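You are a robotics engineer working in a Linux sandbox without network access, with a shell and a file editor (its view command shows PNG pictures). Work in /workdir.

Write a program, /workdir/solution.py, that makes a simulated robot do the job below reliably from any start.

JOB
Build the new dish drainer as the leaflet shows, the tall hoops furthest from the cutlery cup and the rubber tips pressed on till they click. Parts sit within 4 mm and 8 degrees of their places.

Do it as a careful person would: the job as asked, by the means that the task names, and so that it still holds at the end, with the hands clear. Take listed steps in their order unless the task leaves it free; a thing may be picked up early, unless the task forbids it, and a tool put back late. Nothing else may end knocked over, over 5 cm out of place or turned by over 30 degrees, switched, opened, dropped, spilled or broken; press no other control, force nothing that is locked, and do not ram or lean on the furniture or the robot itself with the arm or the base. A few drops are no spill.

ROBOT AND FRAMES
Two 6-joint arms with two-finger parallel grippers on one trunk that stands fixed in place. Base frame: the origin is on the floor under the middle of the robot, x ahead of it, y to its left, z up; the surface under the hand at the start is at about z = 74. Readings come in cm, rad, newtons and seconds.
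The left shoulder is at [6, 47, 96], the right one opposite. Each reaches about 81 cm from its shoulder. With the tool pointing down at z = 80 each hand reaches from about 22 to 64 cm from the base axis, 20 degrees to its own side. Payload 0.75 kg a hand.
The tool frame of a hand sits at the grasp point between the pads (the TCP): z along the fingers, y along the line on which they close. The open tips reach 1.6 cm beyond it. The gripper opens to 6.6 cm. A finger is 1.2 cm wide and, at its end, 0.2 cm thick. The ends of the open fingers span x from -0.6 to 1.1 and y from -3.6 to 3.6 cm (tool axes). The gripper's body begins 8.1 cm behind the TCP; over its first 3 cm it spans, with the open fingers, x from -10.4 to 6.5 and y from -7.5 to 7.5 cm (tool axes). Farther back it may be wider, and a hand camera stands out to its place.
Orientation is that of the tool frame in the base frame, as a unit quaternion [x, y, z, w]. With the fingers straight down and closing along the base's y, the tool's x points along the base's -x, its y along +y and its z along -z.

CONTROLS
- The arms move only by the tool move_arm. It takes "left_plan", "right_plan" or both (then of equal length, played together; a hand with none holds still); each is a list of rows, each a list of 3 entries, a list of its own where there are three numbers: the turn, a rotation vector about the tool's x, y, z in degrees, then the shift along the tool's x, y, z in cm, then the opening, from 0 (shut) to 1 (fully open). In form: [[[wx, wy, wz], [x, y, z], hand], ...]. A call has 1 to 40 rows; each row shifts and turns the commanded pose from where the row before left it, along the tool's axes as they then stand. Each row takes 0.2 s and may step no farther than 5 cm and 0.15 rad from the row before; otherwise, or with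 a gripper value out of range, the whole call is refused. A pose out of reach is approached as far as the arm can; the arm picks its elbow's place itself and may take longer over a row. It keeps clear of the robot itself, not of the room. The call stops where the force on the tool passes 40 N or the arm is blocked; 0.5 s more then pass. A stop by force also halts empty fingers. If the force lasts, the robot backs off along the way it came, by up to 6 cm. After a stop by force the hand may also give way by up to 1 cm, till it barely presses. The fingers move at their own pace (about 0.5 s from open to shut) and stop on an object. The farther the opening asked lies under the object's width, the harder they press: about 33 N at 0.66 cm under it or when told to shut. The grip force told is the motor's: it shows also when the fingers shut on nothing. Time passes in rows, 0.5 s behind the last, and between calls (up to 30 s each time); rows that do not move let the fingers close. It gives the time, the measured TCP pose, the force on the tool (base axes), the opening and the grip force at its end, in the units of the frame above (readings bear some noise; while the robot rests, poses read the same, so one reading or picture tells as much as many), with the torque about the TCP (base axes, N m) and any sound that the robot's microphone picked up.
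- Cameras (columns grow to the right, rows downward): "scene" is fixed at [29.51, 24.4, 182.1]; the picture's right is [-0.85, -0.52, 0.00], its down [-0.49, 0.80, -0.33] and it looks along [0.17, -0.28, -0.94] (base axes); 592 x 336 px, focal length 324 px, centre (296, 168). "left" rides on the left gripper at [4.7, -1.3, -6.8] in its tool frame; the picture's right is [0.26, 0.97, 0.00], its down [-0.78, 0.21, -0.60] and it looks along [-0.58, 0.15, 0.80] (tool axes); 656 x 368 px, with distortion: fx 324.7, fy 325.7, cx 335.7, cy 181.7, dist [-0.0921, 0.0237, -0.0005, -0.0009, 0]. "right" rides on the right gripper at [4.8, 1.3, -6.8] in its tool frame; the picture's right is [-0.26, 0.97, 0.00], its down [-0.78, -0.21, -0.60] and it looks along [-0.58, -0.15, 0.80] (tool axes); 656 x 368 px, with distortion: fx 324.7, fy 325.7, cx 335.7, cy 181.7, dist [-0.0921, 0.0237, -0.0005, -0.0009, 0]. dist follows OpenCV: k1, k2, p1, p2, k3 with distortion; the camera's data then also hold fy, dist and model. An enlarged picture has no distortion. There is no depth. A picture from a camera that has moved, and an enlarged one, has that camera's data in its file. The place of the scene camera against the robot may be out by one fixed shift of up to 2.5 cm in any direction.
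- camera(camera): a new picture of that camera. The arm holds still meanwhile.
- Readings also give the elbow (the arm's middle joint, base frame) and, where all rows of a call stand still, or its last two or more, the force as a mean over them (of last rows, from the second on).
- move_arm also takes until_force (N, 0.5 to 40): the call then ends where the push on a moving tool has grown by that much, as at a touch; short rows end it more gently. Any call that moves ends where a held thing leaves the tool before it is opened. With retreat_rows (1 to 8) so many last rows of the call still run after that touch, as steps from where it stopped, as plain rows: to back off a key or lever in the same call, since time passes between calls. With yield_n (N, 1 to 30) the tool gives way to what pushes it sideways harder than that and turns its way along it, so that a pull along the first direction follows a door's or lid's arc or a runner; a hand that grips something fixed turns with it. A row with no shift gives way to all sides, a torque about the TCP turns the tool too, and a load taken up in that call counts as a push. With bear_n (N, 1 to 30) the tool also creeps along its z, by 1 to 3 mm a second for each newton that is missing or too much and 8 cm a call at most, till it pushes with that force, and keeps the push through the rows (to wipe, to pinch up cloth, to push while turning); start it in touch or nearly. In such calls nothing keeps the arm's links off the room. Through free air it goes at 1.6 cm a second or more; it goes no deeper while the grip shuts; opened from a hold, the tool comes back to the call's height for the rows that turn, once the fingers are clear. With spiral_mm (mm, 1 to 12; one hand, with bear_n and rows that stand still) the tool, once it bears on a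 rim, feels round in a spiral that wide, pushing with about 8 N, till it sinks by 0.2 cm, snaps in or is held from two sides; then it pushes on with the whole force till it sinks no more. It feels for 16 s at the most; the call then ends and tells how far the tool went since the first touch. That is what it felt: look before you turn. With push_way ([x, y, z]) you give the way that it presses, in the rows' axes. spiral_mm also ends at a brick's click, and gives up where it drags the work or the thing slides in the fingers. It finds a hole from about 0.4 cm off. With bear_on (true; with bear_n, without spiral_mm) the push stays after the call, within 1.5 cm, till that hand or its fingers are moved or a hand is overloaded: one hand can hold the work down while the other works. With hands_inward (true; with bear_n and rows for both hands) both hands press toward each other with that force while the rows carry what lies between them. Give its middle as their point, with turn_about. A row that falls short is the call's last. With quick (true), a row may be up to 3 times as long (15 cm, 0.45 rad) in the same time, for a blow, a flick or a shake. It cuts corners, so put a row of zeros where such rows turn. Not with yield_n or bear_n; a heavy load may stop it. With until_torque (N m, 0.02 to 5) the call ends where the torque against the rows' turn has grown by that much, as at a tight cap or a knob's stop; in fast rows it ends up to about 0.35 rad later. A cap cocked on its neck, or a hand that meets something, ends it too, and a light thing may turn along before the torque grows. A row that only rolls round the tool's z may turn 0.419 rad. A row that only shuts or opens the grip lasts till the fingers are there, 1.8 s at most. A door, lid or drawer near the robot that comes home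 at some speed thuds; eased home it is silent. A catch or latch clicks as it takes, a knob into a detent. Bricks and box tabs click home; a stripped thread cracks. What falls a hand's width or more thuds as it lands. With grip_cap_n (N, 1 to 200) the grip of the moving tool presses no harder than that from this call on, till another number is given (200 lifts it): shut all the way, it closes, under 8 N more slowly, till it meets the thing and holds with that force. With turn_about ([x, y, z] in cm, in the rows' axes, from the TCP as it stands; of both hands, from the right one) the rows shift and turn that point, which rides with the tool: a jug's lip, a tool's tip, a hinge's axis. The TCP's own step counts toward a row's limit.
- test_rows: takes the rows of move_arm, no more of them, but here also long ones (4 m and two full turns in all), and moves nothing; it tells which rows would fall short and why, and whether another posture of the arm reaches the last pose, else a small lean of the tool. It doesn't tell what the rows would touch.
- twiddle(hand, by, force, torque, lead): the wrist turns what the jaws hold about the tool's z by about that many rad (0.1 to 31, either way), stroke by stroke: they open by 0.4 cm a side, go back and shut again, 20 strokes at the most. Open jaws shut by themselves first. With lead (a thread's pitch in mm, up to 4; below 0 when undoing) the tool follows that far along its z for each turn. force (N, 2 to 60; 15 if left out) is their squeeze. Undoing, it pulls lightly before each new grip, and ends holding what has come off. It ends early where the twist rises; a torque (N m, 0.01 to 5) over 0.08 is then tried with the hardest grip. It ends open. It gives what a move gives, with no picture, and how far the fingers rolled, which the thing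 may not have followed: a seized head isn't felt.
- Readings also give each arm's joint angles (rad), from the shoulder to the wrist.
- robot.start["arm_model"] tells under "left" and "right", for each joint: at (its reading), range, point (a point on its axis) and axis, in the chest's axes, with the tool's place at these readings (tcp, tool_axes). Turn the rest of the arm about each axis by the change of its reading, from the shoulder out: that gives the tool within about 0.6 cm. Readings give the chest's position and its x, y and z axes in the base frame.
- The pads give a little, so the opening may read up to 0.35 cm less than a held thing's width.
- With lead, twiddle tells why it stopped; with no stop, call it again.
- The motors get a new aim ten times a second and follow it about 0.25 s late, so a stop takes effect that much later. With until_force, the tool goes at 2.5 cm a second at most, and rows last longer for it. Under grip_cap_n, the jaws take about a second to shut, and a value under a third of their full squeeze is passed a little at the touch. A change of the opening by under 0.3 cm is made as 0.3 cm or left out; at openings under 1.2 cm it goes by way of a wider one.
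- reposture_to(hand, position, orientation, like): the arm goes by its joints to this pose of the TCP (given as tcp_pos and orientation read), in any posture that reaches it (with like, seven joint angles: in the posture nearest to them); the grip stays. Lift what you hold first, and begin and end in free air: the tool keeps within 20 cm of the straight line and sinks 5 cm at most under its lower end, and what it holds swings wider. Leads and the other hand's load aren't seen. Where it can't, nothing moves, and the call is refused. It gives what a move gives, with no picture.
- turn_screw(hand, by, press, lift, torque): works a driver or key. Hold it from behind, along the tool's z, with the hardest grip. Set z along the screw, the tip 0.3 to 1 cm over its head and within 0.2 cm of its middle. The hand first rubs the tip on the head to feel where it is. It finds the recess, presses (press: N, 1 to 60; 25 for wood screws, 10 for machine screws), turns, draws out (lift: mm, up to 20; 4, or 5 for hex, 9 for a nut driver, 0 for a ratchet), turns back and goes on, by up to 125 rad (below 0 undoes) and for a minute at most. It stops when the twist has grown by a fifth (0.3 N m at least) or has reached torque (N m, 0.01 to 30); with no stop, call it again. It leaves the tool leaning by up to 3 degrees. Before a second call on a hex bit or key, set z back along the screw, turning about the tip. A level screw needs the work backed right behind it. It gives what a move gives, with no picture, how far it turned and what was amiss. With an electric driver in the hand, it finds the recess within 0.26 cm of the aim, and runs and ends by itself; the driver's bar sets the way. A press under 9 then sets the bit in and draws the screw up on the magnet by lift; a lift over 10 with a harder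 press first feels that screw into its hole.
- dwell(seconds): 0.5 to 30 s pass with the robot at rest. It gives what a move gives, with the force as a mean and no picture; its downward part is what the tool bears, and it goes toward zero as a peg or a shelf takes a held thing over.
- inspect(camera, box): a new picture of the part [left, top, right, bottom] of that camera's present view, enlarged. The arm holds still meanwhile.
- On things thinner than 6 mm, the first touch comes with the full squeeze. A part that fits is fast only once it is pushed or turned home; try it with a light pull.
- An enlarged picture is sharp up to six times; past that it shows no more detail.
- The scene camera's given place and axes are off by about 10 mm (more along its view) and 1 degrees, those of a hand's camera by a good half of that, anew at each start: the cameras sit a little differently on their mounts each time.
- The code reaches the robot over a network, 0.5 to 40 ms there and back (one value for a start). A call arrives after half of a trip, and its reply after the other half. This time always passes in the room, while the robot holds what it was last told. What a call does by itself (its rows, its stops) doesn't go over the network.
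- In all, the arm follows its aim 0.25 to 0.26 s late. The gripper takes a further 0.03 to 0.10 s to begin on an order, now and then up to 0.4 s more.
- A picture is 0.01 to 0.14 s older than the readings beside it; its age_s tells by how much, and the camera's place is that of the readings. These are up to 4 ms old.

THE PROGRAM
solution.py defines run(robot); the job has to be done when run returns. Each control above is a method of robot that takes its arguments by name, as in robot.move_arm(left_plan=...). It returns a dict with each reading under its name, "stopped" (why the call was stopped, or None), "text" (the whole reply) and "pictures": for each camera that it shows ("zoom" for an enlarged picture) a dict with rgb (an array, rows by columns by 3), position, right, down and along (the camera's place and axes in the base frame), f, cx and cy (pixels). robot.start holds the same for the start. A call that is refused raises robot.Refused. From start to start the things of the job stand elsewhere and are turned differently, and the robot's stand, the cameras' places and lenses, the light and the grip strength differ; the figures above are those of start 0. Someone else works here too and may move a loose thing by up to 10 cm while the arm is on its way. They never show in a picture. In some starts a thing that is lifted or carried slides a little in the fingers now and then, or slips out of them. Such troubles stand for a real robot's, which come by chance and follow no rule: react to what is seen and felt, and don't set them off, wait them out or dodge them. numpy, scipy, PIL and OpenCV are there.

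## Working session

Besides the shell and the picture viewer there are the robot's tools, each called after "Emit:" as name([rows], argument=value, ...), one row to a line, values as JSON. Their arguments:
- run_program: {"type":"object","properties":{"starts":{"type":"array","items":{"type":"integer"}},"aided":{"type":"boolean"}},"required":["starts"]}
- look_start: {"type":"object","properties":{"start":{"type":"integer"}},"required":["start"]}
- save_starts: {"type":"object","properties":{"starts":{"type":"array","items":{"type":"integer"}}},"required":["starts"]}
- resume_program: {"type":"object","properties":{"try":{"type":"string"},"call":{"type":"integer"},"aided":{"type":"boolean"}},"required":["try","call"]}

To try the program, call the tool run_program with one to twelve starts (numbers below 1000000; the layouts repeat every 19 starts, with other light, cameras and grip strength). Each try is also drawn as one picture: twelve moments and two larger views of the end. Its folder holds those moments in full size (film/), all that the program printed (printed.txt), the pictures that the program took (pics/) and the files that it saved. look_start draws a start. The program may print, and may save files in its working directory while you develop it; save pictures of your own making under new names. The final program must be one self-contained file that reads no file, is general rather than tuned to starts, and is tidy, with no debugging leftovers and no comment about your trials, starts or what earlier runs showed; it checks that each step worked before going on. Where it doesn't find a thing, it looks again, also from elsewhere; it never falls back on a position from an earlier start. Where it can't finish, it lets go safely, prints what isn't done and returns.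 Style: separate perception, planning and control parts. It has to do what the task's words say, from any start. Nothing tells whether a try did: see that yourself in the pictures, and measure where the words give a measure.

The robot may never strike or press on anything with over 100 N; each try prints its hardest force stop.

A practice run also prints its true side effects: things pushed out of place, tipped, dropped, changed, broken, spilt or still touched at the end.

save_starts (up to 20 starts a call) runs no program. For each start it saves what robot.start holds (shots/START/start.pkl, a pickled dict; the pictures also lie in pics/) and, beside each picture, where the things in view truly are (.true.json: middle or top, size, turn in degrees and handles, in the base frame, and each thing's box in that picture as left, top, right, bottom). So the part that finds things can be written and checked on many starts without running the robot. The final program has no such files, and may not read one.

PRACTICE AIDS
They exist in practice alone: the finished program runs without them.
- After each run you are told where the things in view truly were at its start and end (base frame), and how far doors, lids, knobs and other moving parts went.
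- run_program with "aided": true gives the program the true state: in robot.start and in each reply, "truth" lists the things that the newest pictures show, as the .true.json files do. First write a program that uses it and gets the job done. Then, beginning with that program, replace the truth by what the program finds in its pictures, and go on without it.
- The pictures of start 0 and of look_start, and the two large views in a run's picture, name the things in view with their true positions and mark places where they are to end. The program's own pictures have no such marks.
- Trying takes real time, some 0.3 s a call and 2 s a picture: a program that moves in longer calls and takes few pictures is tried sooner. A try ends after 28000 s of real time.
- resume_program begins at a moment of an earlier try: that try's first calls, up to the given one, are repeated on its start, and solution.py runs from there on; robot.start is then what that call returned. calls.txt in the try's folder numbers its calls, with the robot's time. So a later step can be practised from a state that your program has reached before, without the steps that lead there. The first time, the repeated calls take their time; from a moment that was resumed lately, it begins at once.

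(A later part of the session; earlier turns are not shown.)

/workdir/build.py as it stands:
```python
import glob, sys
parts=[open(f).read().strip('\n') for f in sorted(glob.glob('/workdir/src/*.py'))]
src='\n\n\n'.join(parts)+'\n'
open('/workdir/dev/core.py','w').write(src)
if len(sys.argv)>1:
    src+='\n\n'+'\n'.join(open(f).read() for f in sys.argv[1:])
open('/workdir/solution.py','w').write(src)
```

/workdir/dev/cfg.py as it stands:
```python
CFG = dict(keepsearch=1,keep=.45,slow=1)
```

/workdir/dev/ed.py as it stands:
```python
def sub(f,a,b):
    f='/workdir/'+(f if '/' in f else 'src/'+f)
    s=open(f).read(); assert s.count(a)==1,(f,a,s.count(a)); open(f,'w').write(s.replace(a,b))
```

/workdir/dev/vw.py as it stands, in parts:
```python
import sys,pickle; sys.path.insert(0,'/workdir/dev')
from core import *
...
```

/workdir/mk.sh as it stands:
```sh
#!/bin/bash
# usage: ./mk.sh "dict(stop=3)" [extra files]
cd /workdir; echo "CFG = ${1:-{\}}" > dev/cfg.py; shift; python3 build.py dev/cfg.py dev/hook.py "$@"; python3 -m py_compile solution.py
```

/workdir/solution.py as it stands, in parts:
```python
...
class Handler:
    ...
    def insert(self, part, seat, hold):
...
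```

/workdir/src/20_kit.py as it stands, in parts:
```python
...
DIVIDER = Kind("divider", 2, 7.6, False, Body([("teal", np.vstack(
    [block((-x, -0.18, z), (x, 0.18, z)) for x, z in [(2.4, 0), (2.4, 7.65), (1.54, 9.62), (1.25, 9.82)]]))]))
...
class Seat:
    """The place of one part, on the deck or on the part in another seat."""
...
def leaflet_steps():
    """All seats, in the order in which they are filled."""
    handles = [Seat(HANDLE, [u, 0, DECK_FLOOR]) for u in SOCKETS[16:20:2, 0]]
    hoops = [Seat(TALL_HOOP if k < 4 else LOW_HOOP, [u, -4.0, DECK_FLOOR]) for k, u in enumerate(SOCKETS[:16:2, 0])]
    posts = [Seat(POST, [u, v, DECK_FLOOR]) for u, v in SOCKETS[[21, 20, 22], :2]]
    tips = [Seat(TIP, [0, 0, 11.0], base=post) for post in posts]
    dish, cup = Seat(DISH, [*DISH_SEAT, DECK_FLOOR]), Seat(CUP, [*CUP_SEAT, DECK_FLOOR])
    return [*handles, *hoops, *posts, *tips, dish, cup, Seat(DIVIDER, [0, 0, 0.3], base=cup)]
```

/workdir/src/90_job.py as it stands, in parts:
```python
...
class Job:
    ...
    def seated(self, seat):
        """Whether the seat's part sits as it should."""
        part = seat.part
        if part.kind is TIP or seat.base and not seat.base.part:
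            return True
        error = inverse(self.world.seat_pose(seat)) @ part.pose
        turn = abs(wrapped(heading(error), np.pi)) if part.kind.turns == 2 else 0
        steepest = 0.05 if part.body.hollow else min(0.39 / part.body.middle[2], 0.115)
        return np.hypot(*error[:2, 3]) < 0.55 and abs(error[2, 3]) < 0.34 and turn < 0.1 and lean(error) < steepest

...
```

```bash
cd /workdir; cat > /tmp/e.py <<'EOF'
import sys; sys.path.insert(0,'/workdir/dev')
from ed import sub
sub('20_kit.py','Seat(DIVIDER, [0, 0, 0.3], base=cup)','Seat(DIVIDER, [0, 0, 0.42], base=cup)')
sub('90_job.py','abs(error[2, 3]) < 0.34 and','-0.6 < error[2, 3] < 0.34 and')
EOF
python3 /tmp/e.py; grep -n "^CFG = " runs/043_start124/solution.py; ls -d runs/043*; cat src/44_fit.py
```

```text
2536:CFG = dict(keepsearch=1,keep=.45,decktests=2,cases={124:([0,1],[0,1]),125:([2,3],[2,3]),127:([6,7],[6,7]),128:([10,11],[10,11]),133:([10,11,13,14],[13,14]),135:([16,17],[16,17]),136:([17,18],[18]),139:([2,6,10],[2,6,10])})
runs/043_start124
runs/043_start125
runs/043_start127
runs/043_start128
runs/043_start133
runs/043_start135
runs/043_start136
runs/043_start139
# ======================================================================================
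# Perception: fitting a body's outline to pictures
# ======================================================================================
def hulls(view, body, frame):
    """For each piece: its corners on the outline, as points and as pixels."""
    points = apply(frame, body.corners)
    pixels = view.project(points).astype(np.float32)
    for span in body.spans:
        order = cv2.convexHull(pixels[span], returnPoints=False)[:, 0] + span.start
        yield points[order], pixels[order]


def covered(view, things):
    """The view with pictures of the depth and the material of its blockers and of these (body, pose) pairs."""
    shapes = []
    for body, frame in [*view.blockers, *things]:
        local = apply(inverse(view.pose) @ frame, body.corners)
        if local[:, 2].max() < 1:
            continue
        pixels = view.project(np.c_[local[:, :2], np.maximum(local[:, 2], 0.5)], np.eye(4))
        if np.all(pixels.max(axis=0) > 0) and np.all(pixels.min(axis=0) < view.size):
            pixels, firsts = pixels.round().astype(np.int32), [span.start for span in body.spans]
            depths = np.add.reduceat(local[:, 2], firsts) / np.diff([*firsts, len(local)])
            shapes += [(depth, MATERIALS.index(material), pixels[span])
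                       for depth, span, material in zip(depths, body.spans, body.materials) if depth > 0]
    view.cover = np.empty((*view.size[::-1], 2), np.float32)
    cv2.rectangle(view.cover, (0, 0), view.size.tolist(), (1e3, -1), cv2.FILLED)
    for depth, material, pixels in sorted(shapes, key=lambda shape: -shape[0]):
        cv2.fillConvexPoly(view.cover, cv2.convexHull(pixels), (float(depth), material))
    return view


def lookup(image, pixels):
    column, row = np.moveaxis(np.clip(pixels.round().astype(int), 0, np.subtract(image.shape[1::-1], 1)), -1, 0)
    return image[row, column]


# A body that is sought around guess. Spread tells how far it may be turned and shifted in the axes of pivot.
# Nothing of it shows below floor.
Subject = collections.namedtuple("Subject", "body guess pivot spread floor")


class Outline:
    """The part of a body's outline that shows in one view."""

    def __init__(self, view, body, frame, floor):
        self.view, spacing = view, min(0.3, body.size / 20)
        points, normals, kinds, mask = [], [], [], np.zeros(view.size[::-1], np.uint8)
        for material, (corners, pixels) in zip(body.materials, hulls(view, body, frame)):
            cv2.fillConvexPoly(mask, (pixels * 16).astype(np.int32), 1, shift=4)
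            corners, sides = np.vstack([corners, corners[:1]]), np.roll(pixels, -1, axis=0) - pixels
            way = np.r_[0, np.cumsum(np.linalg.norm(np.diff(corners, axis=0), axis=1))]
            at = np.arange(spacing / 2, way[-1], spacing)
            points.append(np.column_stack([np.interp(at, way, column) for column in corners.T]))
            normals.append(unit(sides[np.searchsorted(way, at) - 1] @ [[0, -1], [1, 0]]))
            kinds += [MATERIALS.index(material)] * len(at)
        points, normals, kinds = np.vstack(points), np.vstack(normals), np.array(kinds, int)
        pixels, depth = view.project(points), np.maximum(view.depth(points), 1)
        across = normals * (view.focal[0] / depth)[:, None]
        keep = view.inside(pixels, 2) & (points[:, 2] > floor) & (depth > 3)
        keep &= lookup(mask, pixels + normals * 1.5 + across * 0.05) == 0
        for offset in (0.12, 0.3) if body is HOLES else (-0.15, 0.0, 0.15, 0.3):
            near, material = lookup(view.cover, pixels + across * offset).T
            keep &= (near > depth + 0.5) & (material != kinds) & (material != MATERIALS.index("robot"))
        self.points, self.normals, self.across = points[keep], normals[keep], across[keep]
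        self.pixels, self.kinds = pixels[keep], kinds[keep]
        self.coarseness = np.maximum(depth[keep] / view.focal[0] / 0.07, 1)

    def tones(self, offsets):
        """The picture's tones on lines across the outline."""
        tones = np.zeros((len(self.kinds), len(offsets)), np.float32)
        for kind in set(self.kinds):
            chosen = self.kinds == kind
            lines = self.pixels[chosen, None] + self.across[chosen, None] * offsets[:, None]
            tones[chosen] = sample(self.view.tone(MATERIALS[kind]), lines)
        return tones

    def slopes(self, pivot):
        """How far each outline point moves outward as the body turns and shifts in the axes of pivot."""
        rays = self.view.pose[:3, :2] @ self.normals.T
        sight = unit(self.points - self.view.pose[:3, 3])
        along = self.view.pose[:3, 2]
        outward = (rays.T - along * (np.sum(rays.T * sight, axis=1) / (sight @ along))[:, None]) @ pivot[:3, :3]
        return np.c_[np.cross(apply(inverse(pivot), self.points), outward), outward]


def edge_strength(tones, width):
    """From 0 to 1: how clearly the tone falls outward over this many steps."""
    fall = -ndimage.gaussian_filter1d(tones, width, axis=1, order=1, mode="nearest") * width * 2.5
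    return np.tanh(np.maximum(fall, 0))


def doubt(subject, covariance):
    """The standard deviation of a subject's marks, given that of its turn and shift."""
    arms = apply(inverse(subject.pivot) @ subject.guess, subject.body.marks)
    slopes = np.concatenate([np.cross(np.eye(3), arms[:, None]), np.broadcast_to(np.eye(3), (8, 3, 3))], axis=1)
    slopes = slopes @ subject.pivot[:3, :3].T * [1, 1, 0.6]
    return np.sqrt(np.einsum("nik,ij,njk", slopes, covariance, slopes) / 8)


class Fit:
    """The pose of a subject that best explains some covered views. Quality is the share of its outline that was met."""

    STEP, FEWEST = 0.025, 12

    def __init__(self, views, subject):
        self.views, self.subject, self.spread = views, subject, np.asarray(subject.spread, float)
        self.step, self.count, self.quality, self.doubt = np.zeros(6), 0, 0.0, np.inf
        if self._search() and self._refine(0.2) and self._refine(0.1):
            self._refine(0.06)

    @property
    def pose(self):
        return nudged(self.subject.pivot, self.step) @ inverse(self.subject.pivot) @ self.subject.guess

    @property
    def evenness(self):
        """From 0 to 1: how evenly the outline is met all round. The edge of some other thing meets one side only."""
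        met = np.split(self.matched, np.cumsum([len(outline.points) for outline in self.outlines])[:-1])
        bias = sum(np.linalg.norm(outline.normals[hits].sum(axis=0)) for outline, hits in zip(self.outlines, met))
        return 1 - bias / self.matched.sum()

    def _measure(self, reach):
        subject, offsets = self.subject, np.arange(-round(reach / self.STEP), round(reach / self.STEP) + 1) * self.STEP
        self.outlines = [Outline(view, subject.body, self.pose, subject.floor) for view in self.views]
        self.count = sum(len(outline.points) for outline in self.outlines)
        pivot = shifted(subject.pivot, subject.pivot[:3, :3] @ self.step[3:])
        return (offsets, np.vstack([outline.tones(offsets) for outline in self.outlines]),
                np.vstack([outline.slopes(pivot) for outline in self.outlines]))

    def _search(self):
        """Tries many poses, closer and closer round the best."""
        subject = self.subject
        size = np.linalg.norm(apply(inverse(subject.pivot) @ subject.guess, subject.body.corners), axis=1).max()
        _, tones, slopes = self._measure(min(0.4 + 2.5 * (self.spread[:3].max() * size + self.spread[3:].max()), 3.5))
        if self.count < self.FEWEST:
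            return False
        chosen = np.unique(np.linspace(0, self.count - 1, 220).astype(int))
        tones, slopes = tones[chosen], (slopes[chosen] * self.spread / self.STEP).astype(np.float32)
        random, last = np.random.default_rng(0), tones.shape[1] - 1
        tries = random.normal(size=(2000, 6)) * random.uniform(0.2, 1.3, (2000, 1))
        for width in (8, 6, 4, 3, 2):
            strength = edge_strength(tones, width)
            places = np.clip((tries.astype(np.float32) @ slopes.T + (last + 1) / 2).astype(np.int32), 0, last)
            score = strength[np.arange(len(chosen)), places].mean(axis=1) - 0.004 * np.sum(tries ** 2, axis=1)
            best = tries[np.argsort(-score)[:25]]
            stride = np.linalg.cholesky(np.linalg.inv(slopes.T @ slopes / len(slopes) / width ** 2 + np.eye(6)))
            tries = np.vstack([best, np.repeat(best, 28, axis=0) + random.normal(size=(700, 6)) @ stride.T * 0.45])
        self.step = best[0] * self.spread
        return True

    def _refine(self, window):
        """Moves the outline onto the nearest edges within this distance."""
        offsets, tones, slopes = self._measure(window + 0.3)
        if self.count < self.FEWEST:
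            self.quality = 0.0
            return False
        fall = -ndimage.gaussian_filter1d(tones, 1.6, axis=1, order=1, mode="nearest") * 4
        peak = np.argmax(np.tanh(fall) * np.exp(-0.5 * (offsets / window) ** 2), axis=1)
        edges = offsets[peak]
        for _ in range(3):
            share = np.maximum(fall, 1e-6) ** 2 * np.exp(-0.5 * ((offsets - edges[:, None]) / 0.06) ** 2)
            edges = share @ offsets / share.sum(axis=1)
        coarseness = np.concatenate([outline.coarseness for outline in self.outlines])
        strength = np.tanh(np.maximum(fall[np.arange(self.count), peak], 0) * 2 * coarseness)
        rows, change = np.c_[slopes, np.ones(self.count)], np.zeros(7)
        prior = np.diag(1 / np.r_[self.spread, 0.04] ** 2)
        for scale in (window, window / 2, 0.04, 0.04):
            weight = (strength / (1 + ((edges - rows @ change) / scale / coarseness) ** 2) / 0.08 / coarseness) ** 2
            covariance = np.linalg.inv(rows.T * weight @ rows + prior)
            change = covariance @ (rows.T * weight @ edges - prior @ np.r_[self.step, 0])
        self.step = np.r_[rotation_vector(rotation(change[:3]) @ rotation(self.step[:3])), self.step[3:] + change[3:6]]
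        inner, outer = (tones[np.arange(self.count), np.clip(peak + step, 0, len(offsets) - 1)] for step in (-8, 8))
        self.matched = (abs(edges - rows @ change) < 0.08 * coarseness) & (strength > 0.45) & (inner - outer > 0.15)
        self.quality = self.matched.sum() / sum(SHOWING[outline.kinds].sum() for outline in self.outlines)
        self.doubt = doubt(self.subject, covariance[:6, :6])
        return True
```

```bash
cd /workdir; ./mk.sh "dict(keepsearch=1,keep=.45,decktests=0,cases={124:([0,1],[0,1]),127:([6,7],[6,7]),139:([10,11,12],[10,11]),133:([10,11,12,13,14,15],[13,14,15]),120:([2,3,4],[2,3,4]),126:([6,7,8],[6,7,8]),130:([10,11,12,13,14,15],[13,14,15]),131:([2,3,6,7],[2,3,6,7])})" dev/s_drop.py
```

```text
(no output)
```

Emit:
run_program(starts=[124,127,139,133,120,126,130,131])

```text
start 124: the program ran to its end; ended at 1037 s after 461 calls; force stops 0; side effects: none; picture: runs/045_start124/film.png
truly, at the start (base frame, cm): drainer deck middle [41.9, -4.9, 75.5], turned -92.0 degrees; tall plate hoop middle [49.8, 39.1, 79.3], turned -93.0 degrees; tall plate hoop middle [34.1, 31.2, 79.3], turned -93.0 degrees; tall plate hoop middle [49.5, 30.5, 79.3], turned -93.0 degrees; tall plate hoop middle [34.5, 39.8, 79.3], turned -93.0 degrees; low saucer hoop middle [49.7, 34.8, 77.6], turned -93.0 degrees; low saucer hoop middle [33.9, 26.9, 77.6], turned -93.0 degrees; low saucer hoop middle [49.3, 26.2, 77.6], turned -93.0 degrees; low saucer hoop middle [34.3, 35.5, 77.6], turned -93.0 degrees; beech drainer handle middle [49.1, 21.9, 77.4], turned -93.0 degrees; beech drainer handle middle [33.7, 22.6, 77.4], turned -93.0 degrees; beech glass post middle [52.1, -28.8, 80.4], turned -90.0 degrees; beech glass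 post middle [52.1, -34.3, 80.4], turned -90.0 degrees; black cutlery cup middle [39.8, -30.8, 78.4], turned -90.0 degrees; teal cutlery divider middle [45.3, -42.8, 79.3], turned -90.0 degrees; black sponge dish middle [36.3, -42.8, 75.7], turned -90.0 degrees
truly, at the end (base frame, cm): drainer deck middle [41.9, -4.9, 75.5], turned -92.0 degrees; tall plate hoop middle [49.9, 39.1, 79.3], turned -93.0 degrees; tall plate hoop middle [34.1, 31.2, 79.3], turned -93.0 degrees; tall plate hoop middle [49.5, 30.5, 79.3], turned -93.0 degrees; tall plate hoop middle [34.5, 39.8, 79.3], turned -93.0 degrees; low saucer hoop middle [49.7, 34.8, 77.6], turned -93.0 degrees; low saucer hoop middle [33.9, 26.9, 77.6], turned -93.0 degrees; low saucer hoop middle [49.3, 26.2, 77.6], turned -93.0 degrees; low saucer hoop middle [34.3, 35.5, 77.6], turned -93.0 degrees; beech drainer handle middle [41.4, -20.9, 78.4], turned 88.0 degrees; beech drainer handle middle [42.5, 11.1, 78.4], turned -92.0 degrees; beech glass post middle [52.1, -28.8, 80.4], turned -90.0 degrees; beech glass post middle [52.1, -34.3, 80.4], turned -90.0 degrees; beech glass post middle [52.1, -39.8, 80.4], turned -90.0 degrees; black cutlery cup middle [39.8, -30.8, 78.4], turned -90.0 degrees; teal cutlery divider middle [45.3, -42.8, 79.3], turned -90.0 degrees

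start 127: the program ran to its end; ended at 173 s after 88 calls; force stops 0; side effects: none; picture: runs/045_start127/film.png
truly, at the start (base frame, cm): drainer deck middle [48.4, 1.8, 75.5], turned -89.0 degrees; tall plate hoop middle [52.3, 44.5, 79.3], turned -89.0 degrees; tall plate hoop middle [37.1, 35.6, 79.3], turned -89.0 degrees; tall plate hoop middle [52.5, 35.9, 79.3], turned -89.0 degrees; tall plate hoop middle [37.0, 44.2, 79.3], turned -89.0 degrees; low saucer hoop middle [52.4, 40.2, 77.6], turned -89.0 degrees; low saucer hoop middle [37.2, 31.3, 77.6], turned -89.0 degrees; low saucer hoop middle [52.6, 31.6, 77.6], turned -89.0 degrees; low saucer hoop middle [37.0, 39.9, 77.6], turned -89.0 degrees; beech drainer handle middle [52.7, 27.3, 77.4], turned -89.0 degrees; beech drainer handle middle [37.3, 27.0, 77.4], turned -89.0 degrees; beech glass post middle [57.0, -23.8, 80.4], turned -94.0 degrees; beech glass post middle [56.6, -29.3, 80.4], turned -94.0 degrees; beech glass post middle [56.3, -34.8, 80.4], turned -94.0 degrees; black cutlery cup middle [44.6, -25.0, 78.4], turned -94.0 degrees; teal cutlery divider middle [49.3, -37.3, 79.3], turned -94.0 degrees
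truly, at the end (base frame, cm): drainer deck middle [48.4, 1.8, 75.5], turned -89.0 degrees; tall plate hoop middle [52.3, 44.5, 79.3], turned -89.0 degrees; tall plate hoop middle [37.1, 35.6, 79.3], turned -89.0 degrees; tall plate hoop middle [52.5, 35.9, 79.3], turned -89.0 degrees; tall plate hoop middle [37.0, 44.2, 79.3], turned -89.0 degrees; low saucer hoop middle [52.4, 40.2, 77.6], turned -89.0 degrees; low saucer hoop middle [37.2, 31.3, 77.6], turned -89.0 degrees; low saucer hoop middle [52.6, 31.6, 77.6], turned -89.0 degrees; low saucer hoop middle [37.0, 39.9, 77.6], turned -89.0 degrees; beech drainer handle middle [52.7, 27.3, 77.4], turned -89.0 degrees; beech drainer handle middle [37.3, 27.0, 77.4], turned -89.0 degrees; beech glass post middle [57.0, -23.8, 80.4], turned -94.0 degrees; beech glass post middle [56.6, -29.3, 80.4], turned -94.0 degrees; beech glass post middle [56.3, -34.8, 80.4], turned -94.0 degrees; black cutlery cup middle [44.6, -25.0, 78.4], turned -94.0 degrees; teal cutlery divider middle [49.3, -37.3, 79.3], turned -94.0 degrees
f._play(rows)
    ~~~~~~~~~~^^^^^^
  File "solution.py", line 2769, in _pl2
    _pl(s, rows)
    ~~~^^^^^^^^^
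  File "solution.py", line 1724, in _play
    raise Trouble(f"the {self.hand} arm stopped: {self.reply['stopped'] or 'out of reach'}")
<run_path>.Trouble: the left arm stopped: out of reach

start 139: the program ran to its end; ended at 1450 s after 770 calls; force stops 0; side effects: none; picture: runs/045_start139/film.png
truly, at the start (base frame, cm): drainer deck middle [53.8, 0.2, 75.5], turned -87.0 degrees; tall plate hoop middle [56.3, 43.1, 79.3], turned -84.0 degrees; tall plate hoop middle [41.9, 32.9, 79.3], turned -84.0 degrees; tall plate hoop middle [57.2, 34.5, 79.3], turned -84.0 degrees; tall plate hoop middle [41.0, 41.5, 79.3], turned -84.0 degrees; low saucer hoop middle [56.7, 38.8, 77.6], turned -84.0 degrees; low saucer hoop middle [42.3, 28.6, 77.6], turned -84.0 degrees; low saucer hoop middle [57.6, 30.3, 77.6], turned -84.0 degrees; low saucer hoop middle [41.4, 37.2, 77.6], turned -84.0 degrees; beech drainer handle middle [58.1, 26.0, 77.4], turned -84.0 degrees; beech drainer handle middle [42.8, 24.4, 77.4], turned -84.0 degrees; beech glass post middle [62.1, -23.8, 80.4], turned -90.0 degrees; beech glass post middle [62.1, -29.3, 80.4], turned -90.0 degrees; beech glass post middle [62.1, -34.8, 80.4], turned -90.0 degrees; black cutlery cup middle [49.8, -25.8, 78.4], turned -90.0 degrees; teal cutlery divider middle [55.3, -37.8, 79.3], turned -90.0 degrees
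truly, at the end (base frame, cm): drainer deck middle [53.8, 0.2, 75.5], turned -87.0 degrees; tall plate hoop middle [56.3, 43.1, 79.3], turned -84.0 degrees; tall plate hoop middle [41.9, 32.9, 79.3], turned -84.0 degrees; tall plate hoop middle [57.2, 34.5, 79.3], turned -84.0 degrees; tall plate hoop middle [41.0, 41.5, 79.3], turned -84.0 degrees; low saucer hoop middle [56.7, 38.8, 77.6], turned -84.0 degrees; low saucer hoop middle [42.3, 28.6, 77.6], turned -84.0 degrees; low saucer hoop middle [57.6, 30.3, 77.6], turned -84.0 degrees; low saucer hoop middle [41.4, 37.2, 77.6], turned -84.0 degrees; beech drainer handle middle [58.1, 26.0, 77.4], turned -84.0 degrees; beech drainer handle middle [42.8, 24.4, 77.4], turned -84.0 degrees; beech glass post middle [57.2, -23.0, 75.6], turned 160.0 degrees; beech glass post middle [61.8, 4.1, 81.4], turned -137.0 degrees; beech glass post middle [38.1, -1.3, 74.7], turned 6.0 degrees; black cutlery cup middle [49.6, -25.9, 78.4], turned -92.0 degrees; teal cutlery divider middle [55.3, -37.8, 79.3], turned -90.0 degrees

start 133: the program ran to its end; ended at 982 s after 480 calls; force stops 0; side effects: none; picture: runs/045_start133/film.png
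truly, at the start (base frame, cm): drainer deck middle [48.1, -9.8, 75.5], turned -86.0 degrees; tall plate hoop middle [53.4, 32.8, 79.3], turned -93.0 degrees; tall plate hoop middle [37.7, 24.9, 79.3], turned -93.0 degrees; tall plate hoop middle [53.0, 24.2, 79.3], turned -93.0 degrees; tall plate hoop middle [38.0, 33.5, 79.3], turned -93.0 degrees; low saucer hoop middle [53.2, 28.5, 77.6], turned -93.0 degrees; low saucer hoop middle [37.5, 20.6, 77.6], turned -93.0 degrees; low saucer hoop middle [52.9, 19.9, 77.6], turned -93.0 degrees; low saucer hoop middle [37.9, 29.2, 77.6], turned -93.0 degrees; beech drainer handle middle [52.7, 15.6, 77.4], turned -93.0 degrees; beech drainer handle middle [37.3, 16.3, 77.4], turned -93.0 degrees; beech glass post middle [57.1, -33.8, 80.4], turned -90.0 degrees; beech glass post middle [57.1, -39.3, 80.4], turned -90.0 degrees; beech glass post middle [57.1, -44.8, 80.4], turned -90.0 degrees; black cutlery cup middle [44.8, -35.8, 78.4], turned -90.0 degrees; teal cutlery divider middle [50.3, -47.8, 79.3], turned -90.0 degrees
truly, at the end (base frame, cm): drainer deck middle [48.1, -9.8, 75.5], turned -86.0 degrees; tall plate hoop middle [53.4, 32.8, 79.3], turned -93.0 degrees; tall plate hoop middle [37.7, 24.9, 79.3], turned -93.0 degrees; tall plate hoop middle [53.0, 24.2, 79.3], turned -93.0 degrees; tall plate hoop middle [38.0, 33.5, 79.3], turned -93.0 degrees; low saucer hoop middle [53.2, 28.5, 77.6], turned -93.0 degrees; low saucer hoop middle [37.5, 20.6, 77.6], turned -93.0 degrees; low saucer hoop middle [52.9, 19.9, 77.6], turned -93.0 degrees; low saucer hoop middle [37.9, 29.2, 77.6], turned -93.0 degrees; beech drainer handle middle [52.7, 15.6, 77.4], turned -93.0 degrees; beech drainer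 handle middle [37.3, 16.3, 77.4], turned -93.0 degrees; beech glass post middle [56.1, -5.8, 81.4], turned -99.0 degrees; beech glass post middle [55.6, 1.7, 81.4], turned 68.0 degrees; beech glass post middle [56.5, -13.3, 81.4], turned -70.0 degrees; black cutlery cup middle [44.8, -35.8, 78.4], turned -90.0 degrees; black sponge dish middle [41.3, -47.8, 75.7], turned -90.0 degrees

start 120: the program ran to its end; ended at 732 s after 367 calls; force stops 0; side effects: none; picture: runs/045_start120/film.png
truly, at the start (base frame, cm): drainer deck middle [53.8, 0.2, 75.5], turned -87.0 degrees; tall plate hoop middle [56.3, 43.1, 79.3], turned -84.0 degrees; tall plate hoop middle [41.9, 32.9, 79.3], turned -84.0 degrees; tall plate hoop middle [57.2, 34.5, 79.3], turned -84.0 degrees; tall plate hoop middle [41.0, 41.5, 79.3], turned -84.0 degrees; low saucer hoop middle [56.7, 38.8, 77.6], turned -84.0 degrees; low saucer hoop middle [42.3, 28.6, 77.6], turned -84.0 degrees; low saucer hoop middle [57.6, 30.3, 77.6], turned -84.0 degrees; low saucer hoop middle [41.4, 37.2, 77.6], turned -84.0 degrees; beech drainer handle middle [58.1, 26.0, 77.4], turned -84.0 degrees; beech drainer handle middle [42.8, 24.4, 77.4], turned -84.0 degrees; beech glass post middle [62.1, -23.8, 80.4], turned -90.0 degrees; beech glass post middle [62.1, -29.3, 80.4], turned -90.0 degrees; beech glass post middle [62.1, -34.8, 80.4], turned -90.0 degrees; black cutlery cup middle [49.8, -25.8, 78.4], turned -90.0 degrees; teal cutlery divider middle [55.3, -37.8, 79.3], turned -90.0 degrees
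truly, at the end (base frame, cm): drainer deck middle [53.8, 0.2, 75.5], turned -87.0 degrees; tall plate hoop middle [49.4, 7.1, 80.3], turned -87.0 degrees; tall plate hoop middle [49.1, 12.7, 80.3], turned 93.0 degrees; tall plate hoop middle [57.2, 34.5, 79.3], turned -84.0 degrees; tall plate hoop middle [49.2, 10.1, 80.3], turned -87.0 degrees; low saucer hoop middle [56.8, 38.6, 77.6], turned -84.0 degrees; low saucer hoop middle [42.3, 28.5, 77.6], turned -84.0 degrees; low saucer hoop middle [57.6, 30.3, 77.6], turned -84.0 degrees; low saucer hoop middle [46.0, 7.9, 80.0], turned 123.0 degrees; beech drainer handle middle [58.1, 26.0, 77.4], turned -84.0 degrees; beech drainer handle middle [42.8, 24.4, 77.4], turned -84.0 degrees; beech glass post middle [62.1, -23.8, 80.4], turned -90.0 degrees; beech glass post middle [62.1, -29.3, 80.4], turned -90.0 degrees; beech glass post middle [62.1, -34.8, 80.4], turned -90.0 degrees; black cutlery cup middle [49.8, -25.8, 78.4], turned -90.0 degrees; teal cutlery divider middle [55.3, -37.8, 79.3], turned -90.0 degrees

start 126: the program ran to its end; ended at 760 s after 378 calls; force stops 0; side effects: none; picture: runs/045_start126/film.png
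truly, at the start (base frame, cm): drainer deck middle [47.0, -4.0, 75.5], turned -91.0 degrees; tall plate hoop middle [52.1, 39.4, 79.3], turned -95.0 degrees; tall plate hoop middle [36.0, 32.2, 79.3], turned -95.0 degrees; tall plate hoop middle [51.3, 30.8, 79.3], turned -95.0 degrees; tall plate hoop middle [36.8, 40.8, 79.3], turned -95.0 degrees; low saucer hoop middle [51.7, 35.1, 77.6], turned -95.0 degrees; low saucer hoop middle [35.6, 28.0, 77.6], turned -95.0 degrees; low saucer hoop middle [50.9, 26.6, 77.6], turned -95.0 degrees; low saucer hoop middle [36.4, 36.5, 77.6], turned -95.0 degrees; beech drainer handle middle [50.5, 22.3, 77.4], turned -95.0 degrees; beech drainer handle middle [35.2, 23.7, 77.4], turned -95.0 degrees; beech glass post middle [59.1, -29.7, 80.4], turned -95.0 degrees; beech glass post middle [58.7, -35.2, 80.4], turned -95.0 degrees; beech glass post middle [58.2, -40.6, 80.4], turned -95.0 degrees; black cutlery cup middle [46.7, -30.7, 78.4], turned -95.0 degrees; teal cutlery divider middle [51.2, -43.1, 79.3], turned -95.0 degrees
truly, at the end (base frame, cm): drainer deck middle [47.0, -4.0, 75.5], turned -91.0 degrees; tall plate hoop middle [52.1, 39.4, 79.3], turned -95.0 degrees; tall plate hoop middle [35.9, 32.3, 79.3], turned -95.0 degrees; tall plate hoop middle [51.3, 30.9, 79.3], turned -95.0 degrees; low saucer hoop middle [51.7, 35.1, 77.6], turned -95.0 degrees; low saucer hoop middle [43.0, -1.9, 78.6], turned -91.0 degrees; low saucer hoop middle [43.0, -7.1, 78.6], turned -91.0 degrees; low saucer hoop middle [42.9, -4.5, 78.6], turned 89.0 degrees; beech drainer handle middle [50.5, 22.3, 77.4], turned -95.0 degrees; beech drainer handle middle [35.1, 23.7, 77.4], turned -95.0 degrees; beech glass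 post middle [59.1, -29.7, 80.4], turned -95.0 degrees; beech glass post middle [58.7, -35.2, 80.4], turned -95.0 degrees; beech glass post middle [58.2, -40.6, 80.4], turned -95.0 degrees; black cutlery cup middle [46.7, -30.7, 78.4], turned -95.0 degrees; teal cutlery divider middle [51.2, -43.1, 79.3], turned -95.0 degrees; black sponge dish middle [42.2, -42.3, 75.7], turned -95.0 degrees

start 130: the program ran to its end; ended at 2041 s after 873 calls; force stops 0; side effects: none; picture: runs/045_start130/film.png
truly, at the start (base frame, cm): drainer deck middle [52.2, -9.1, 75.5], turned -96.0 degrees; tall plate hoop middle [58.4, 32.3, 79.3], turned -89.0 degrees; tall plate hoop middle [43.1, 23.5, 79.3], turned -89.0 degrees; tall plate hoop middle [58.5, 23.7, 79.3], turned -89.0 degrees; tall plate hoop middle [43.0, 32.1, 79.3], turned -89.0 degrees; low saucer hoop middle [58.5, 28.0, 77.6], turned -89.0 degrees; low saucer hoop middle [43.2, 19.2, 77.6], turned -89.0 degrees; low saucer hoop middle [58.6, 19.4, 77.6], turned -89.0 degrees; low saucer hoop middle [43.1, 27.8, 77.6], turned -89.0 degrees; beech drainer handle middle [58.6, 15.1, 77.4], turned -89.0 degrees; beech drainer handle middle [43.2, 14.9, 77.4], turned -89.0 degrees; beech glass post middle [64.1, -34.8, 80.4], turned -92.0 degrees; beech glass post middle [63.9, -40.3, 80.4], turned -92.0 degrees; beech glass post middle [63.8, -45.8, 80.4], turned -92.0 degrees; black cutlery cup middle [51.7, -36.5, 78.4], turned -92.0 degrees; teal cutlery divider middle [56.9, -48.6, 79.3], turned -92.0 degrees
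truly, at the end (base frame, cm): drainer deck middle [52.2, -9.1, 75.5], turned -96.0 degrees; tall plate hoop middle [58.4, 32.3, 79.3], turned -89.0 degrees; tall plate hoop middle [43.1, 23.5, 79.3], turned -89.0 degrees; tall plate hoop middle [58.5, 23.7, 79.3], turned -89.0 degrees; tall plate hoop middle [43.0, 32.1, 79.3], turned -89.0 degrees; low saucer hoop middle [58.5, 28.0, 77.6], turned -89.0 degrees; low saucer hoop middle [43.2, 19.2, 77.6], turned -89.0 degrees; low saucer hoop middle [58.6, 19.4, 77.6], turned -89.0 degrees; low saucer hoop middle [43.1, 27.8, 77.6], turned -89.0 degrees; beech drainer handle middle [58.6, 15.1, 77.4], turned -89.0 degrees; beech drainer handle middle [43.2, 14.9, 77.4], turned -89.0 degrees; beech glass post middle [61.5, 0.9, 81.4], turned 95.0 degrees; beech glass post middle [59.9, -14.0, 81.4], turned -66.0 degrees; beech glass post middle [60.7, -6.5, 81.4], turned -96.0 degrees; black cutlery cup middle [51.7, -36.5, 78.4], turned -92.0 degrees; teal cutlery divider middle [56.9, -48.6, 79.3], turned -92.0 degrees

start 131: the program ran to its end; ended at 893 s after 447 calls; force stops 0; side effects: none; picture: runs/045_start131/film.png
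truly, at the start (base frame, cm): drainer deck middle [41.4, -8.7, 75.5], turned -93.0 degrees; tall plate hoop middle [49.3, 34.0, 79.3], turned -96.0 degrees; tall plate hoop middle [33.1, 27.2, 79.3], turned -96.0 degrees; tall plate hoop middle [48.4, 25.5, 79.3], turned -96.0 degrees; tall plate hoop middle [34.0, 35.7, 79.3], turned -96.0 degrees; low saucer hoop middle [48.8, 29.7, 77.6], turned -96.0 degrees; low saucer hoop middle [32.6, 22.9, 77.6], turned -96.0 degrees; low saucer hoop middle [47.9, 21.2, 77.6], turned -96.0 degrees; low saucer hoop middle [33.5, 31.5, 77.6], turned -96.0 degrees; beech drainer handle middle [47.4, 16.9, 77.4], turned -96.0 degrees; beech drainer handle middle [32.1, 18.7, 77.4], turned -96.0 degrees; beech glass post middle [51.5, -32.6, 80.4], turned -86.0 degrees; beech glass post middle [51.9, -38.1, 80.4], turned -86.0 degrees; beech glass post middle [52.2, -43.6, 80.4], turned -86.0 degrees; black cutlery cup middle [39.4, -35.4, 78.4], turned -86.0 degrees; teal cutlery divider middle [45.6, -47.0, 79.3], turned -86.0 degrees
truly, at the end (base frame, cm): drainer deck middle [41.4, -8.7, 75.5], turned -93.0 degrees; tall plate hoop middle [49.5, 34.2, 79.3], turned -98.0 degrees; tall plate hoop middle [38.0, 4.2, 80.3], turned 87.0 degrees; tall plate hoop middle [38.5, 5.8, 76.0], turned -93.0 degrees; tall plate hoop middle [37.9, 1.6, 80.3], turned 87.0 degrees; low saucer hoop middle [48.9, 30.0, 77.6], turned -98.0 degrees; low saucer hoop middle [37.4, -9.0, 78.6], turned -93.0 degrees; low saucer hoop middle [37.6, -6.4, 78.6], turned 87.0 degrees; beech drainer handle middle [47.2, 17.0, 77.4], turned -98.0 degrees; beech drainer handle middle [32.0, 19.2, 77.4], turned -98.0 degrees; beech glass post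 middle [51.5, -32.6, 80.4], turned -86.0 degrees; beech glass post middle [51.9, -38.1, 80.4], turned -86.0 degrees; beech glass post middle [52.2, -43.6, 80.4], turned -86.0 degrees; black cutlery cup middle [39.4, -35.4, 78.4], turned -86.0 degrees; teal cutlery divider middle [45.6, -47.0, 79.3], turned -86.0 degrees; black sponge dish middle [36.7, -47.6, 75.7], turned -86.0 degrees
```

```bash
cd /workdir; python3 lg.py 045 | cut -c1-200 | grep -v "^ *$" | head -230
```

```text
## 045_start120
 cali surv 0.00/0.0 0.00/0.0
2 tall hoop: pickL inseL
    @114 PRINT Looking again, as injected drop.
    reco find surv
    @132 find tall hoop 1 of 1 [48.62 40.54 74.75 h-14 l10.8] 003_find 003_find
    pickL inseL 0.02 0.18/2.0
3 tall hoop: pickL inseL
    @202 !! move_arm None heard: thud
    @204 PRINT Looking again, as injected drop.
    reco find surv
    @222 find tall hoop 1 of 1 [52.73 35.45 77.52 h103 l90.0] 011_find 011_find
    pickL inseL
    @244 PRINT Looking again, as the tall hoop has slid in the fingers.
    reco inseL 0.06 0.26/3.5
4 tall hoop: pickL inseL
    @297 PRINT Looking again, as injected drop.
    reco find surv
    @315 find tall hoop 1 of 1 [59.54 42.04 74.55 h2 l28.7] 021_find 021_find
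    pickL inseL 0.11 0.18/2.3
    @365 PRINT built
 367  732  END real 499 cpu 75 mb 383
## 045_start124
 cali surv
0 handle: pickL inseL
    @123 PRINT Looking again, as injected drop.
    reco find surv
    @143 find handle 0 of 1 005_find 005_find
    pickL inseL
    @176 PRINT Looking again, as the handle has slid in the fingers.
    reco inseL 0.06 b4 0.15/0.2
1 handle: pickL handR
    @225 PRINT Looking again, as injected drop.
    reco find surv
    @243 find handle 0 of 1 015_find 015_find
    @255 find handle 0 of 1 016_find 016_find
    @268 find handle 0 of 1 017_find 017_find
    @280 find handle 0 of 1 018_find 018_find
    @292 find handle 0 of 1 019_find 019_find
    @304 find handle 0 of 1 020_find 020_find
    @316 find handle 0 of 1 021_find 021_find
    @328 find handle 0 of 1 022_find 022_find
    @340 find handle 0 of 1 023_find 023_find
    @352 find handle 0 of 1 024_find 024_find
    @364 find handle 0 of 1 025_find 025_find
    @376 find handle 0 of 1 026_find 026_find
    @388 find handle 1 of 1 [64.93 29.03 74.34 h-75 l86.0] 027_find 027_find
    pickL handR inseR 0.03 0.12/0.0
    @459 PRINT built
 461 1037  END real 714 cpu 143 mb 383
## 045_start126
 cali surv 0.00/0.0 0.00/0.0 0.00/0.0 0.00/0.0 0.00/0.0 0.00/0.0
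6 low hoop: pickL inseL
    @129 PRINT Looking again, as injected drop.
    reco find surv
    @147 find low hoop 1 of 1 [41.31 26.01 77.54 h175 l118.4] 003_find 003_find
    pickL handR inseR 0.04 0.09/0.3
7 low hoop: pickL
    @221 PRINT Looking again, as injected drop.
    reco find surv
    @243 find low hoop 1 of 1 [36.23 37.00 74.35 h-5 l1.2] 012_find 012_find
    pickL inseL 0.05 b4 0.07/0.4
8 low hoop: pickL
    @303 PRINT Looking again, as injected drop.
    reco find surv
    @324 find low hoop 1 of 1 [51.87 27.04 74.51 h-4 l3.5] 020_find 020_find
    pickL inseL 0.08 0.19/1.4
    @376 PRINT built
 378  760  END real 502 cpu 84 mb 372
## 045_start127
 cali surv
    @88 !! move_arm None left hand out of reach, approached as far as the arm can: row 4 (row 4: the arm can't take that pose from this posture; short by 1.6 cm and 0.07 rad)
    @88 Traceback (most recent call last):
  88  173  END real 120 cpu 20 mb 204
## 045_start130
 cali surv 0.00/0.0 0.00/0.0 0.00/0.0 0.00/0.0 0.00/0.0 0.00/0.0 0.00/0.0 0.00/0.0 0.00/0.0 0.00/0.0
10 post: pickR inseR 0.10 0.04/0.2
11 post: pickR handL inseL 0.11 b4 0.04/0.3
12 post: pickR inseR 0.03 b4 0.07/0.2
13 tip: pickR inseR
    @304 PRINT Looking again, as injected drop.
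    reco find surv
    @322 find tip 1 of 1 [44.13 -35.19 75.99 h102 l175.2] 019_find 019_find
    pickR (glance q0.00 020) (q0.00 021)
    @336 PRINT Looking again, as the tip is not where it was.
    reco find surv
    @365 find tip 2 of 3 [40.95 -33.90 74.33 h88 l0.1] [44.11 -35.17 74.33 h-147 l0.2] 023_find 023_find
    @377 find tip 0 of 1 024_find 024_find
    @389 find tip 0 of 1 025_find 025_find
    @401 find tip 0 of 1 026_find 026_find
    @414 find tip 0 of 1 027_find 027_find
    @426 find tip 0 of 1 028_find 028_find
    @438 find tip 0 of 1 029_find 029_find
    @451 find tip 0 of 1 030_find 030_find
    @463 find tip 0 of 1 031_find 031_find
    @476 find tip 0 of 1 032_find 032_find
    @488 find tip 0 of 1 033_find 033_find
    @501 find tip 0 of 1 034_find 034_find
    @513 find tip 0 of 1 035_find 035_find
    @525 find tip 0 of 1 036_find 036_find
    @537 find tip 0 of 1 037_find 037_find
    @549 find tip 0 of 1 038_find 038_find
    @549 PRINT Looking again, as not found: tip.
    surv
    @563 find tip 0 of 1 040_find 040_find
    @575 find tip 0 of 1 041_find 041_find
    @587 find tip 0 of 1 042_find 042_find
    @599 find tip 0 of 1 043_find 043_find
    @611 find tip 0 of 1 044_find 044_find
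    @623 find tip 0 of 1 045_find 045_find
    @635 find tip 0 of 1 046_find 046_find
    @647 find tip 0 of 1 047_find 047_find
    @660 find tip 0 of 1 048_find 048_find
    @673 find tip 0 of 1 049_find 049_find
    @685 find tip 0 of 1 050_find 050_find
    @697 find tip 0 of 1 051_find 051_find
    @709 find tip 0 of 1 052_find 052_find
    @709 PRINT Looking again, as not found: tip.
    surv
    @723 find tip 0 of 1 054_find 054_find
    @735 find tip 0 of 1 055_find 055_find
    @747 find tip 0 of 1 056_find 056_find
    @760 find tip 0 of 1 057_find 057_find
    @773 find tip 0 of 1 058_find 058_find
    @785 find tip 0 of 1 059_find 059_find
    @798 find tip 0 of 1 060_find 060_find
    @810 find tip 0 of 1 061_find 061_find
    @822 find tip 0 of 1 062_find 062_find
    @834 find tip 0 of 1 063_find 063_find
    @847 find tip 0 of 1 064_find 064_find
    @859 find tip 0 of 1 065_find 065_find
    @871 find tip 0 of 1 066_find 066_find
    @871 PRINT Looking again, as not found: tip.
    @871 PRINT gave up one mishap followed another
 873 2041  END real 1186 cpu 231 mb 384
## 045_start131
 cali surv 0.00/0.0 0.00/0.0 0.00/0.0 0.00/0.0
2 tall hoop: pickL inseL
    @117 !! move_arm None heard: thud
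    @119 PRINT Looking again, as injected drop.
    reco find surv
    @137 find tall hoop 1 of 1 [42.65 21.80 74.59 h158 l29.5] 003_find 003_find
    pickL inseL 0.05 b4 0.30/3.4
3 tall hoop: pickL inseL
    @192 !! move_arm None heard: thud
    @194 PRINT Looking again, as injected drop.
    reco find surv
    @212 find tall hoop 1 of 1 [46.92 31.56 74.54 h-45 l40.0] 011_find 011_find
    pickL inseL 0.05 0.14/0.5
6 low hoop: pickL handR
    @268 PRINT Looking again, as injected drop.
    reco find surv
    @286 find low hoop 1 of 1 [34.87 24.05 76.19 h163 l102.6] 019_find 019_find
    pickL handR inseR 0.05 b4 0.09/0.3
7 low hoop: pickL inseL
    @369 PRINT Looking again, as injected drop.
    reco find surv
    @388 find low hoop 1 of 1 [38.36 25.67 74.67 h-120 l75.8] 028_find 028_find
    pickL handR
    @415 !! move_arm None heard: thud
    inseR 0.04 0.06/0.3
    @445 PRINT built
 447  893  END real 610 cpu 101 mb 384
## 045_start133
 cali surv 0.00/0.0 0.00/0.0 0.00/0.0 0.00/0.0 0.00/0.0 0.00/0.0 0.00/0.0 0.00/0.0 0.00/0.0 0.00/0.0
10 post: pickR inseR 0.09 0.08/0.3
11 post: pickR inseR 0.06 0.05/0.3
12 post: pickR inseR 0.00 0.06/0.4
13 tip: pickR inseR
    @266 !! move_arm None heard: thud
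    @268 PRINT Looking again, as injected drop.
    reco find surv
    @287 find tip 1 of 1 [41.65 -20.72 76.38 h-59 l90.7] 018_find 018_find
    pickR set_R pickR inseR 0.04 b6 CLICK b10 0.14/0.3 0.10/0.6
14 tip: pickR inseR
    @378 !! move_arm None heard: thud, thud
    @380 PRINT Looking again, as injected drop.
    reco find surv
    @398 find tip 0 of 1 028_find 028_find
    pickR (glance q0.21 029) inseR (q0.49 032)
    @448 PRINT Looking again, as the right arm cannot go straight there.
    reco 0.10/0.3 set_R (q0.47 033) OUT
    @475 !! move_arm None right hand out of reach, approached as far as the arm can: row 3 (row 3: the arm would meet the robot's body; short by 0.7 cm and 0.0 rad)
    @475 PRINT Looking again, as the right arm stopped: out of reach.
    reco
    @476 !! move_arm None right hand out of reach, approached as far as the arm can: row 1 (row 1: the arm would meet the robot's body; short by 0.8 cm and 0.0 rad)
    @476 PRINT Looking again, as the right arm stopped: out of reach.
    reco
    @477 !! move_arm None right hand out of reach, approached as far as the arm can: row 1 (row 1: the arm would meet the robot's body; short by 0.7 cm and 0.0 rad)
    @477 PRINT Looking again, as the right arm stopped: out of reach.
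    reco
    @478 !! move_arm None right hand out of reach, approached as far as the arm can: row 1 (row 1: the arm would meet the robot's body; short by 0.7 cm and 0.0 rad)
    @478 PRINT Looking again, as the right arm stopped: out of reach.
    @478 PRINT gave up one mishap followed another
    @480 !! move_arm None right hand out of reach, approached as far as the arm can: row 1 (row 1: the arm would meet the robot's body; short by 0.9 cm and 0.017 rad)
 480  982  END real 703 cpu 85 mb 383
## 045_start139
 cali surv 0.00/0.0 0.00/0.0 0.00/0.0 0.00/0.0 0.00/0.0 0.00/0.0 0.00/0.0 0.00/0.0 0.00/0.0 0.00/0.0
10 post: pickR inseR
    @114 !! move_arm None heard: thud
    @116 PRINT Looking again, as injected drop.
    reco find surv
    @134 find post 1 of 1 [56.12 -28.15 75.85 h-13 l94.6] 003_find 003_find
    pickR inseR 0.06 0.02/0.4
11 post: pickR handL
    @197 PRINT Looking again, as injected drop.
    reco find surv
    @218 find post 1 of 1 [55.61 -29.05 80.46 h-76 l117.5] 011_find 011_find
    pickR handL inseL 0.02 b4 b7
    @276 PRINT Looking again, as the post did not go in.
    reco inseL 0.06 b4 b7
    @310 PRINT Looking again, as the post did not go in.
    reco inseL 0.07 b4 b4 b7
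    @342 PRINT Looking again, as the post did not go in.
    reco inseL 0.06 b4 b7
    @374 PRINT Looking again, as the post did not go in.
    reco inseL 0.06 b4 b7 b4 b7
    @410 PRINT Looking again, as the post did not go in.
    reco inseL 0.08 b4 b7
    @450 PRINT Looking again, as the post did not go in.
    reco inseL 0.07 b4 b4 b7
    @485 PRINT Looking again, as the post did not go in.
    reco inseL 0.11 b4 b7
    @518 PRINT Looking again, as the post did not go in.
    reco inseL 0.07 b4 b4 b7
    @556 PRINT Looking again, as the post did not go in.
    reco inseL 0.05 b4 b4 b7
    @590 PRINT Looking again, as the post did not go in.
    reco inseL 0.06 b4 b7
    @614 PRINT Looking again, as the post did not go in.
```

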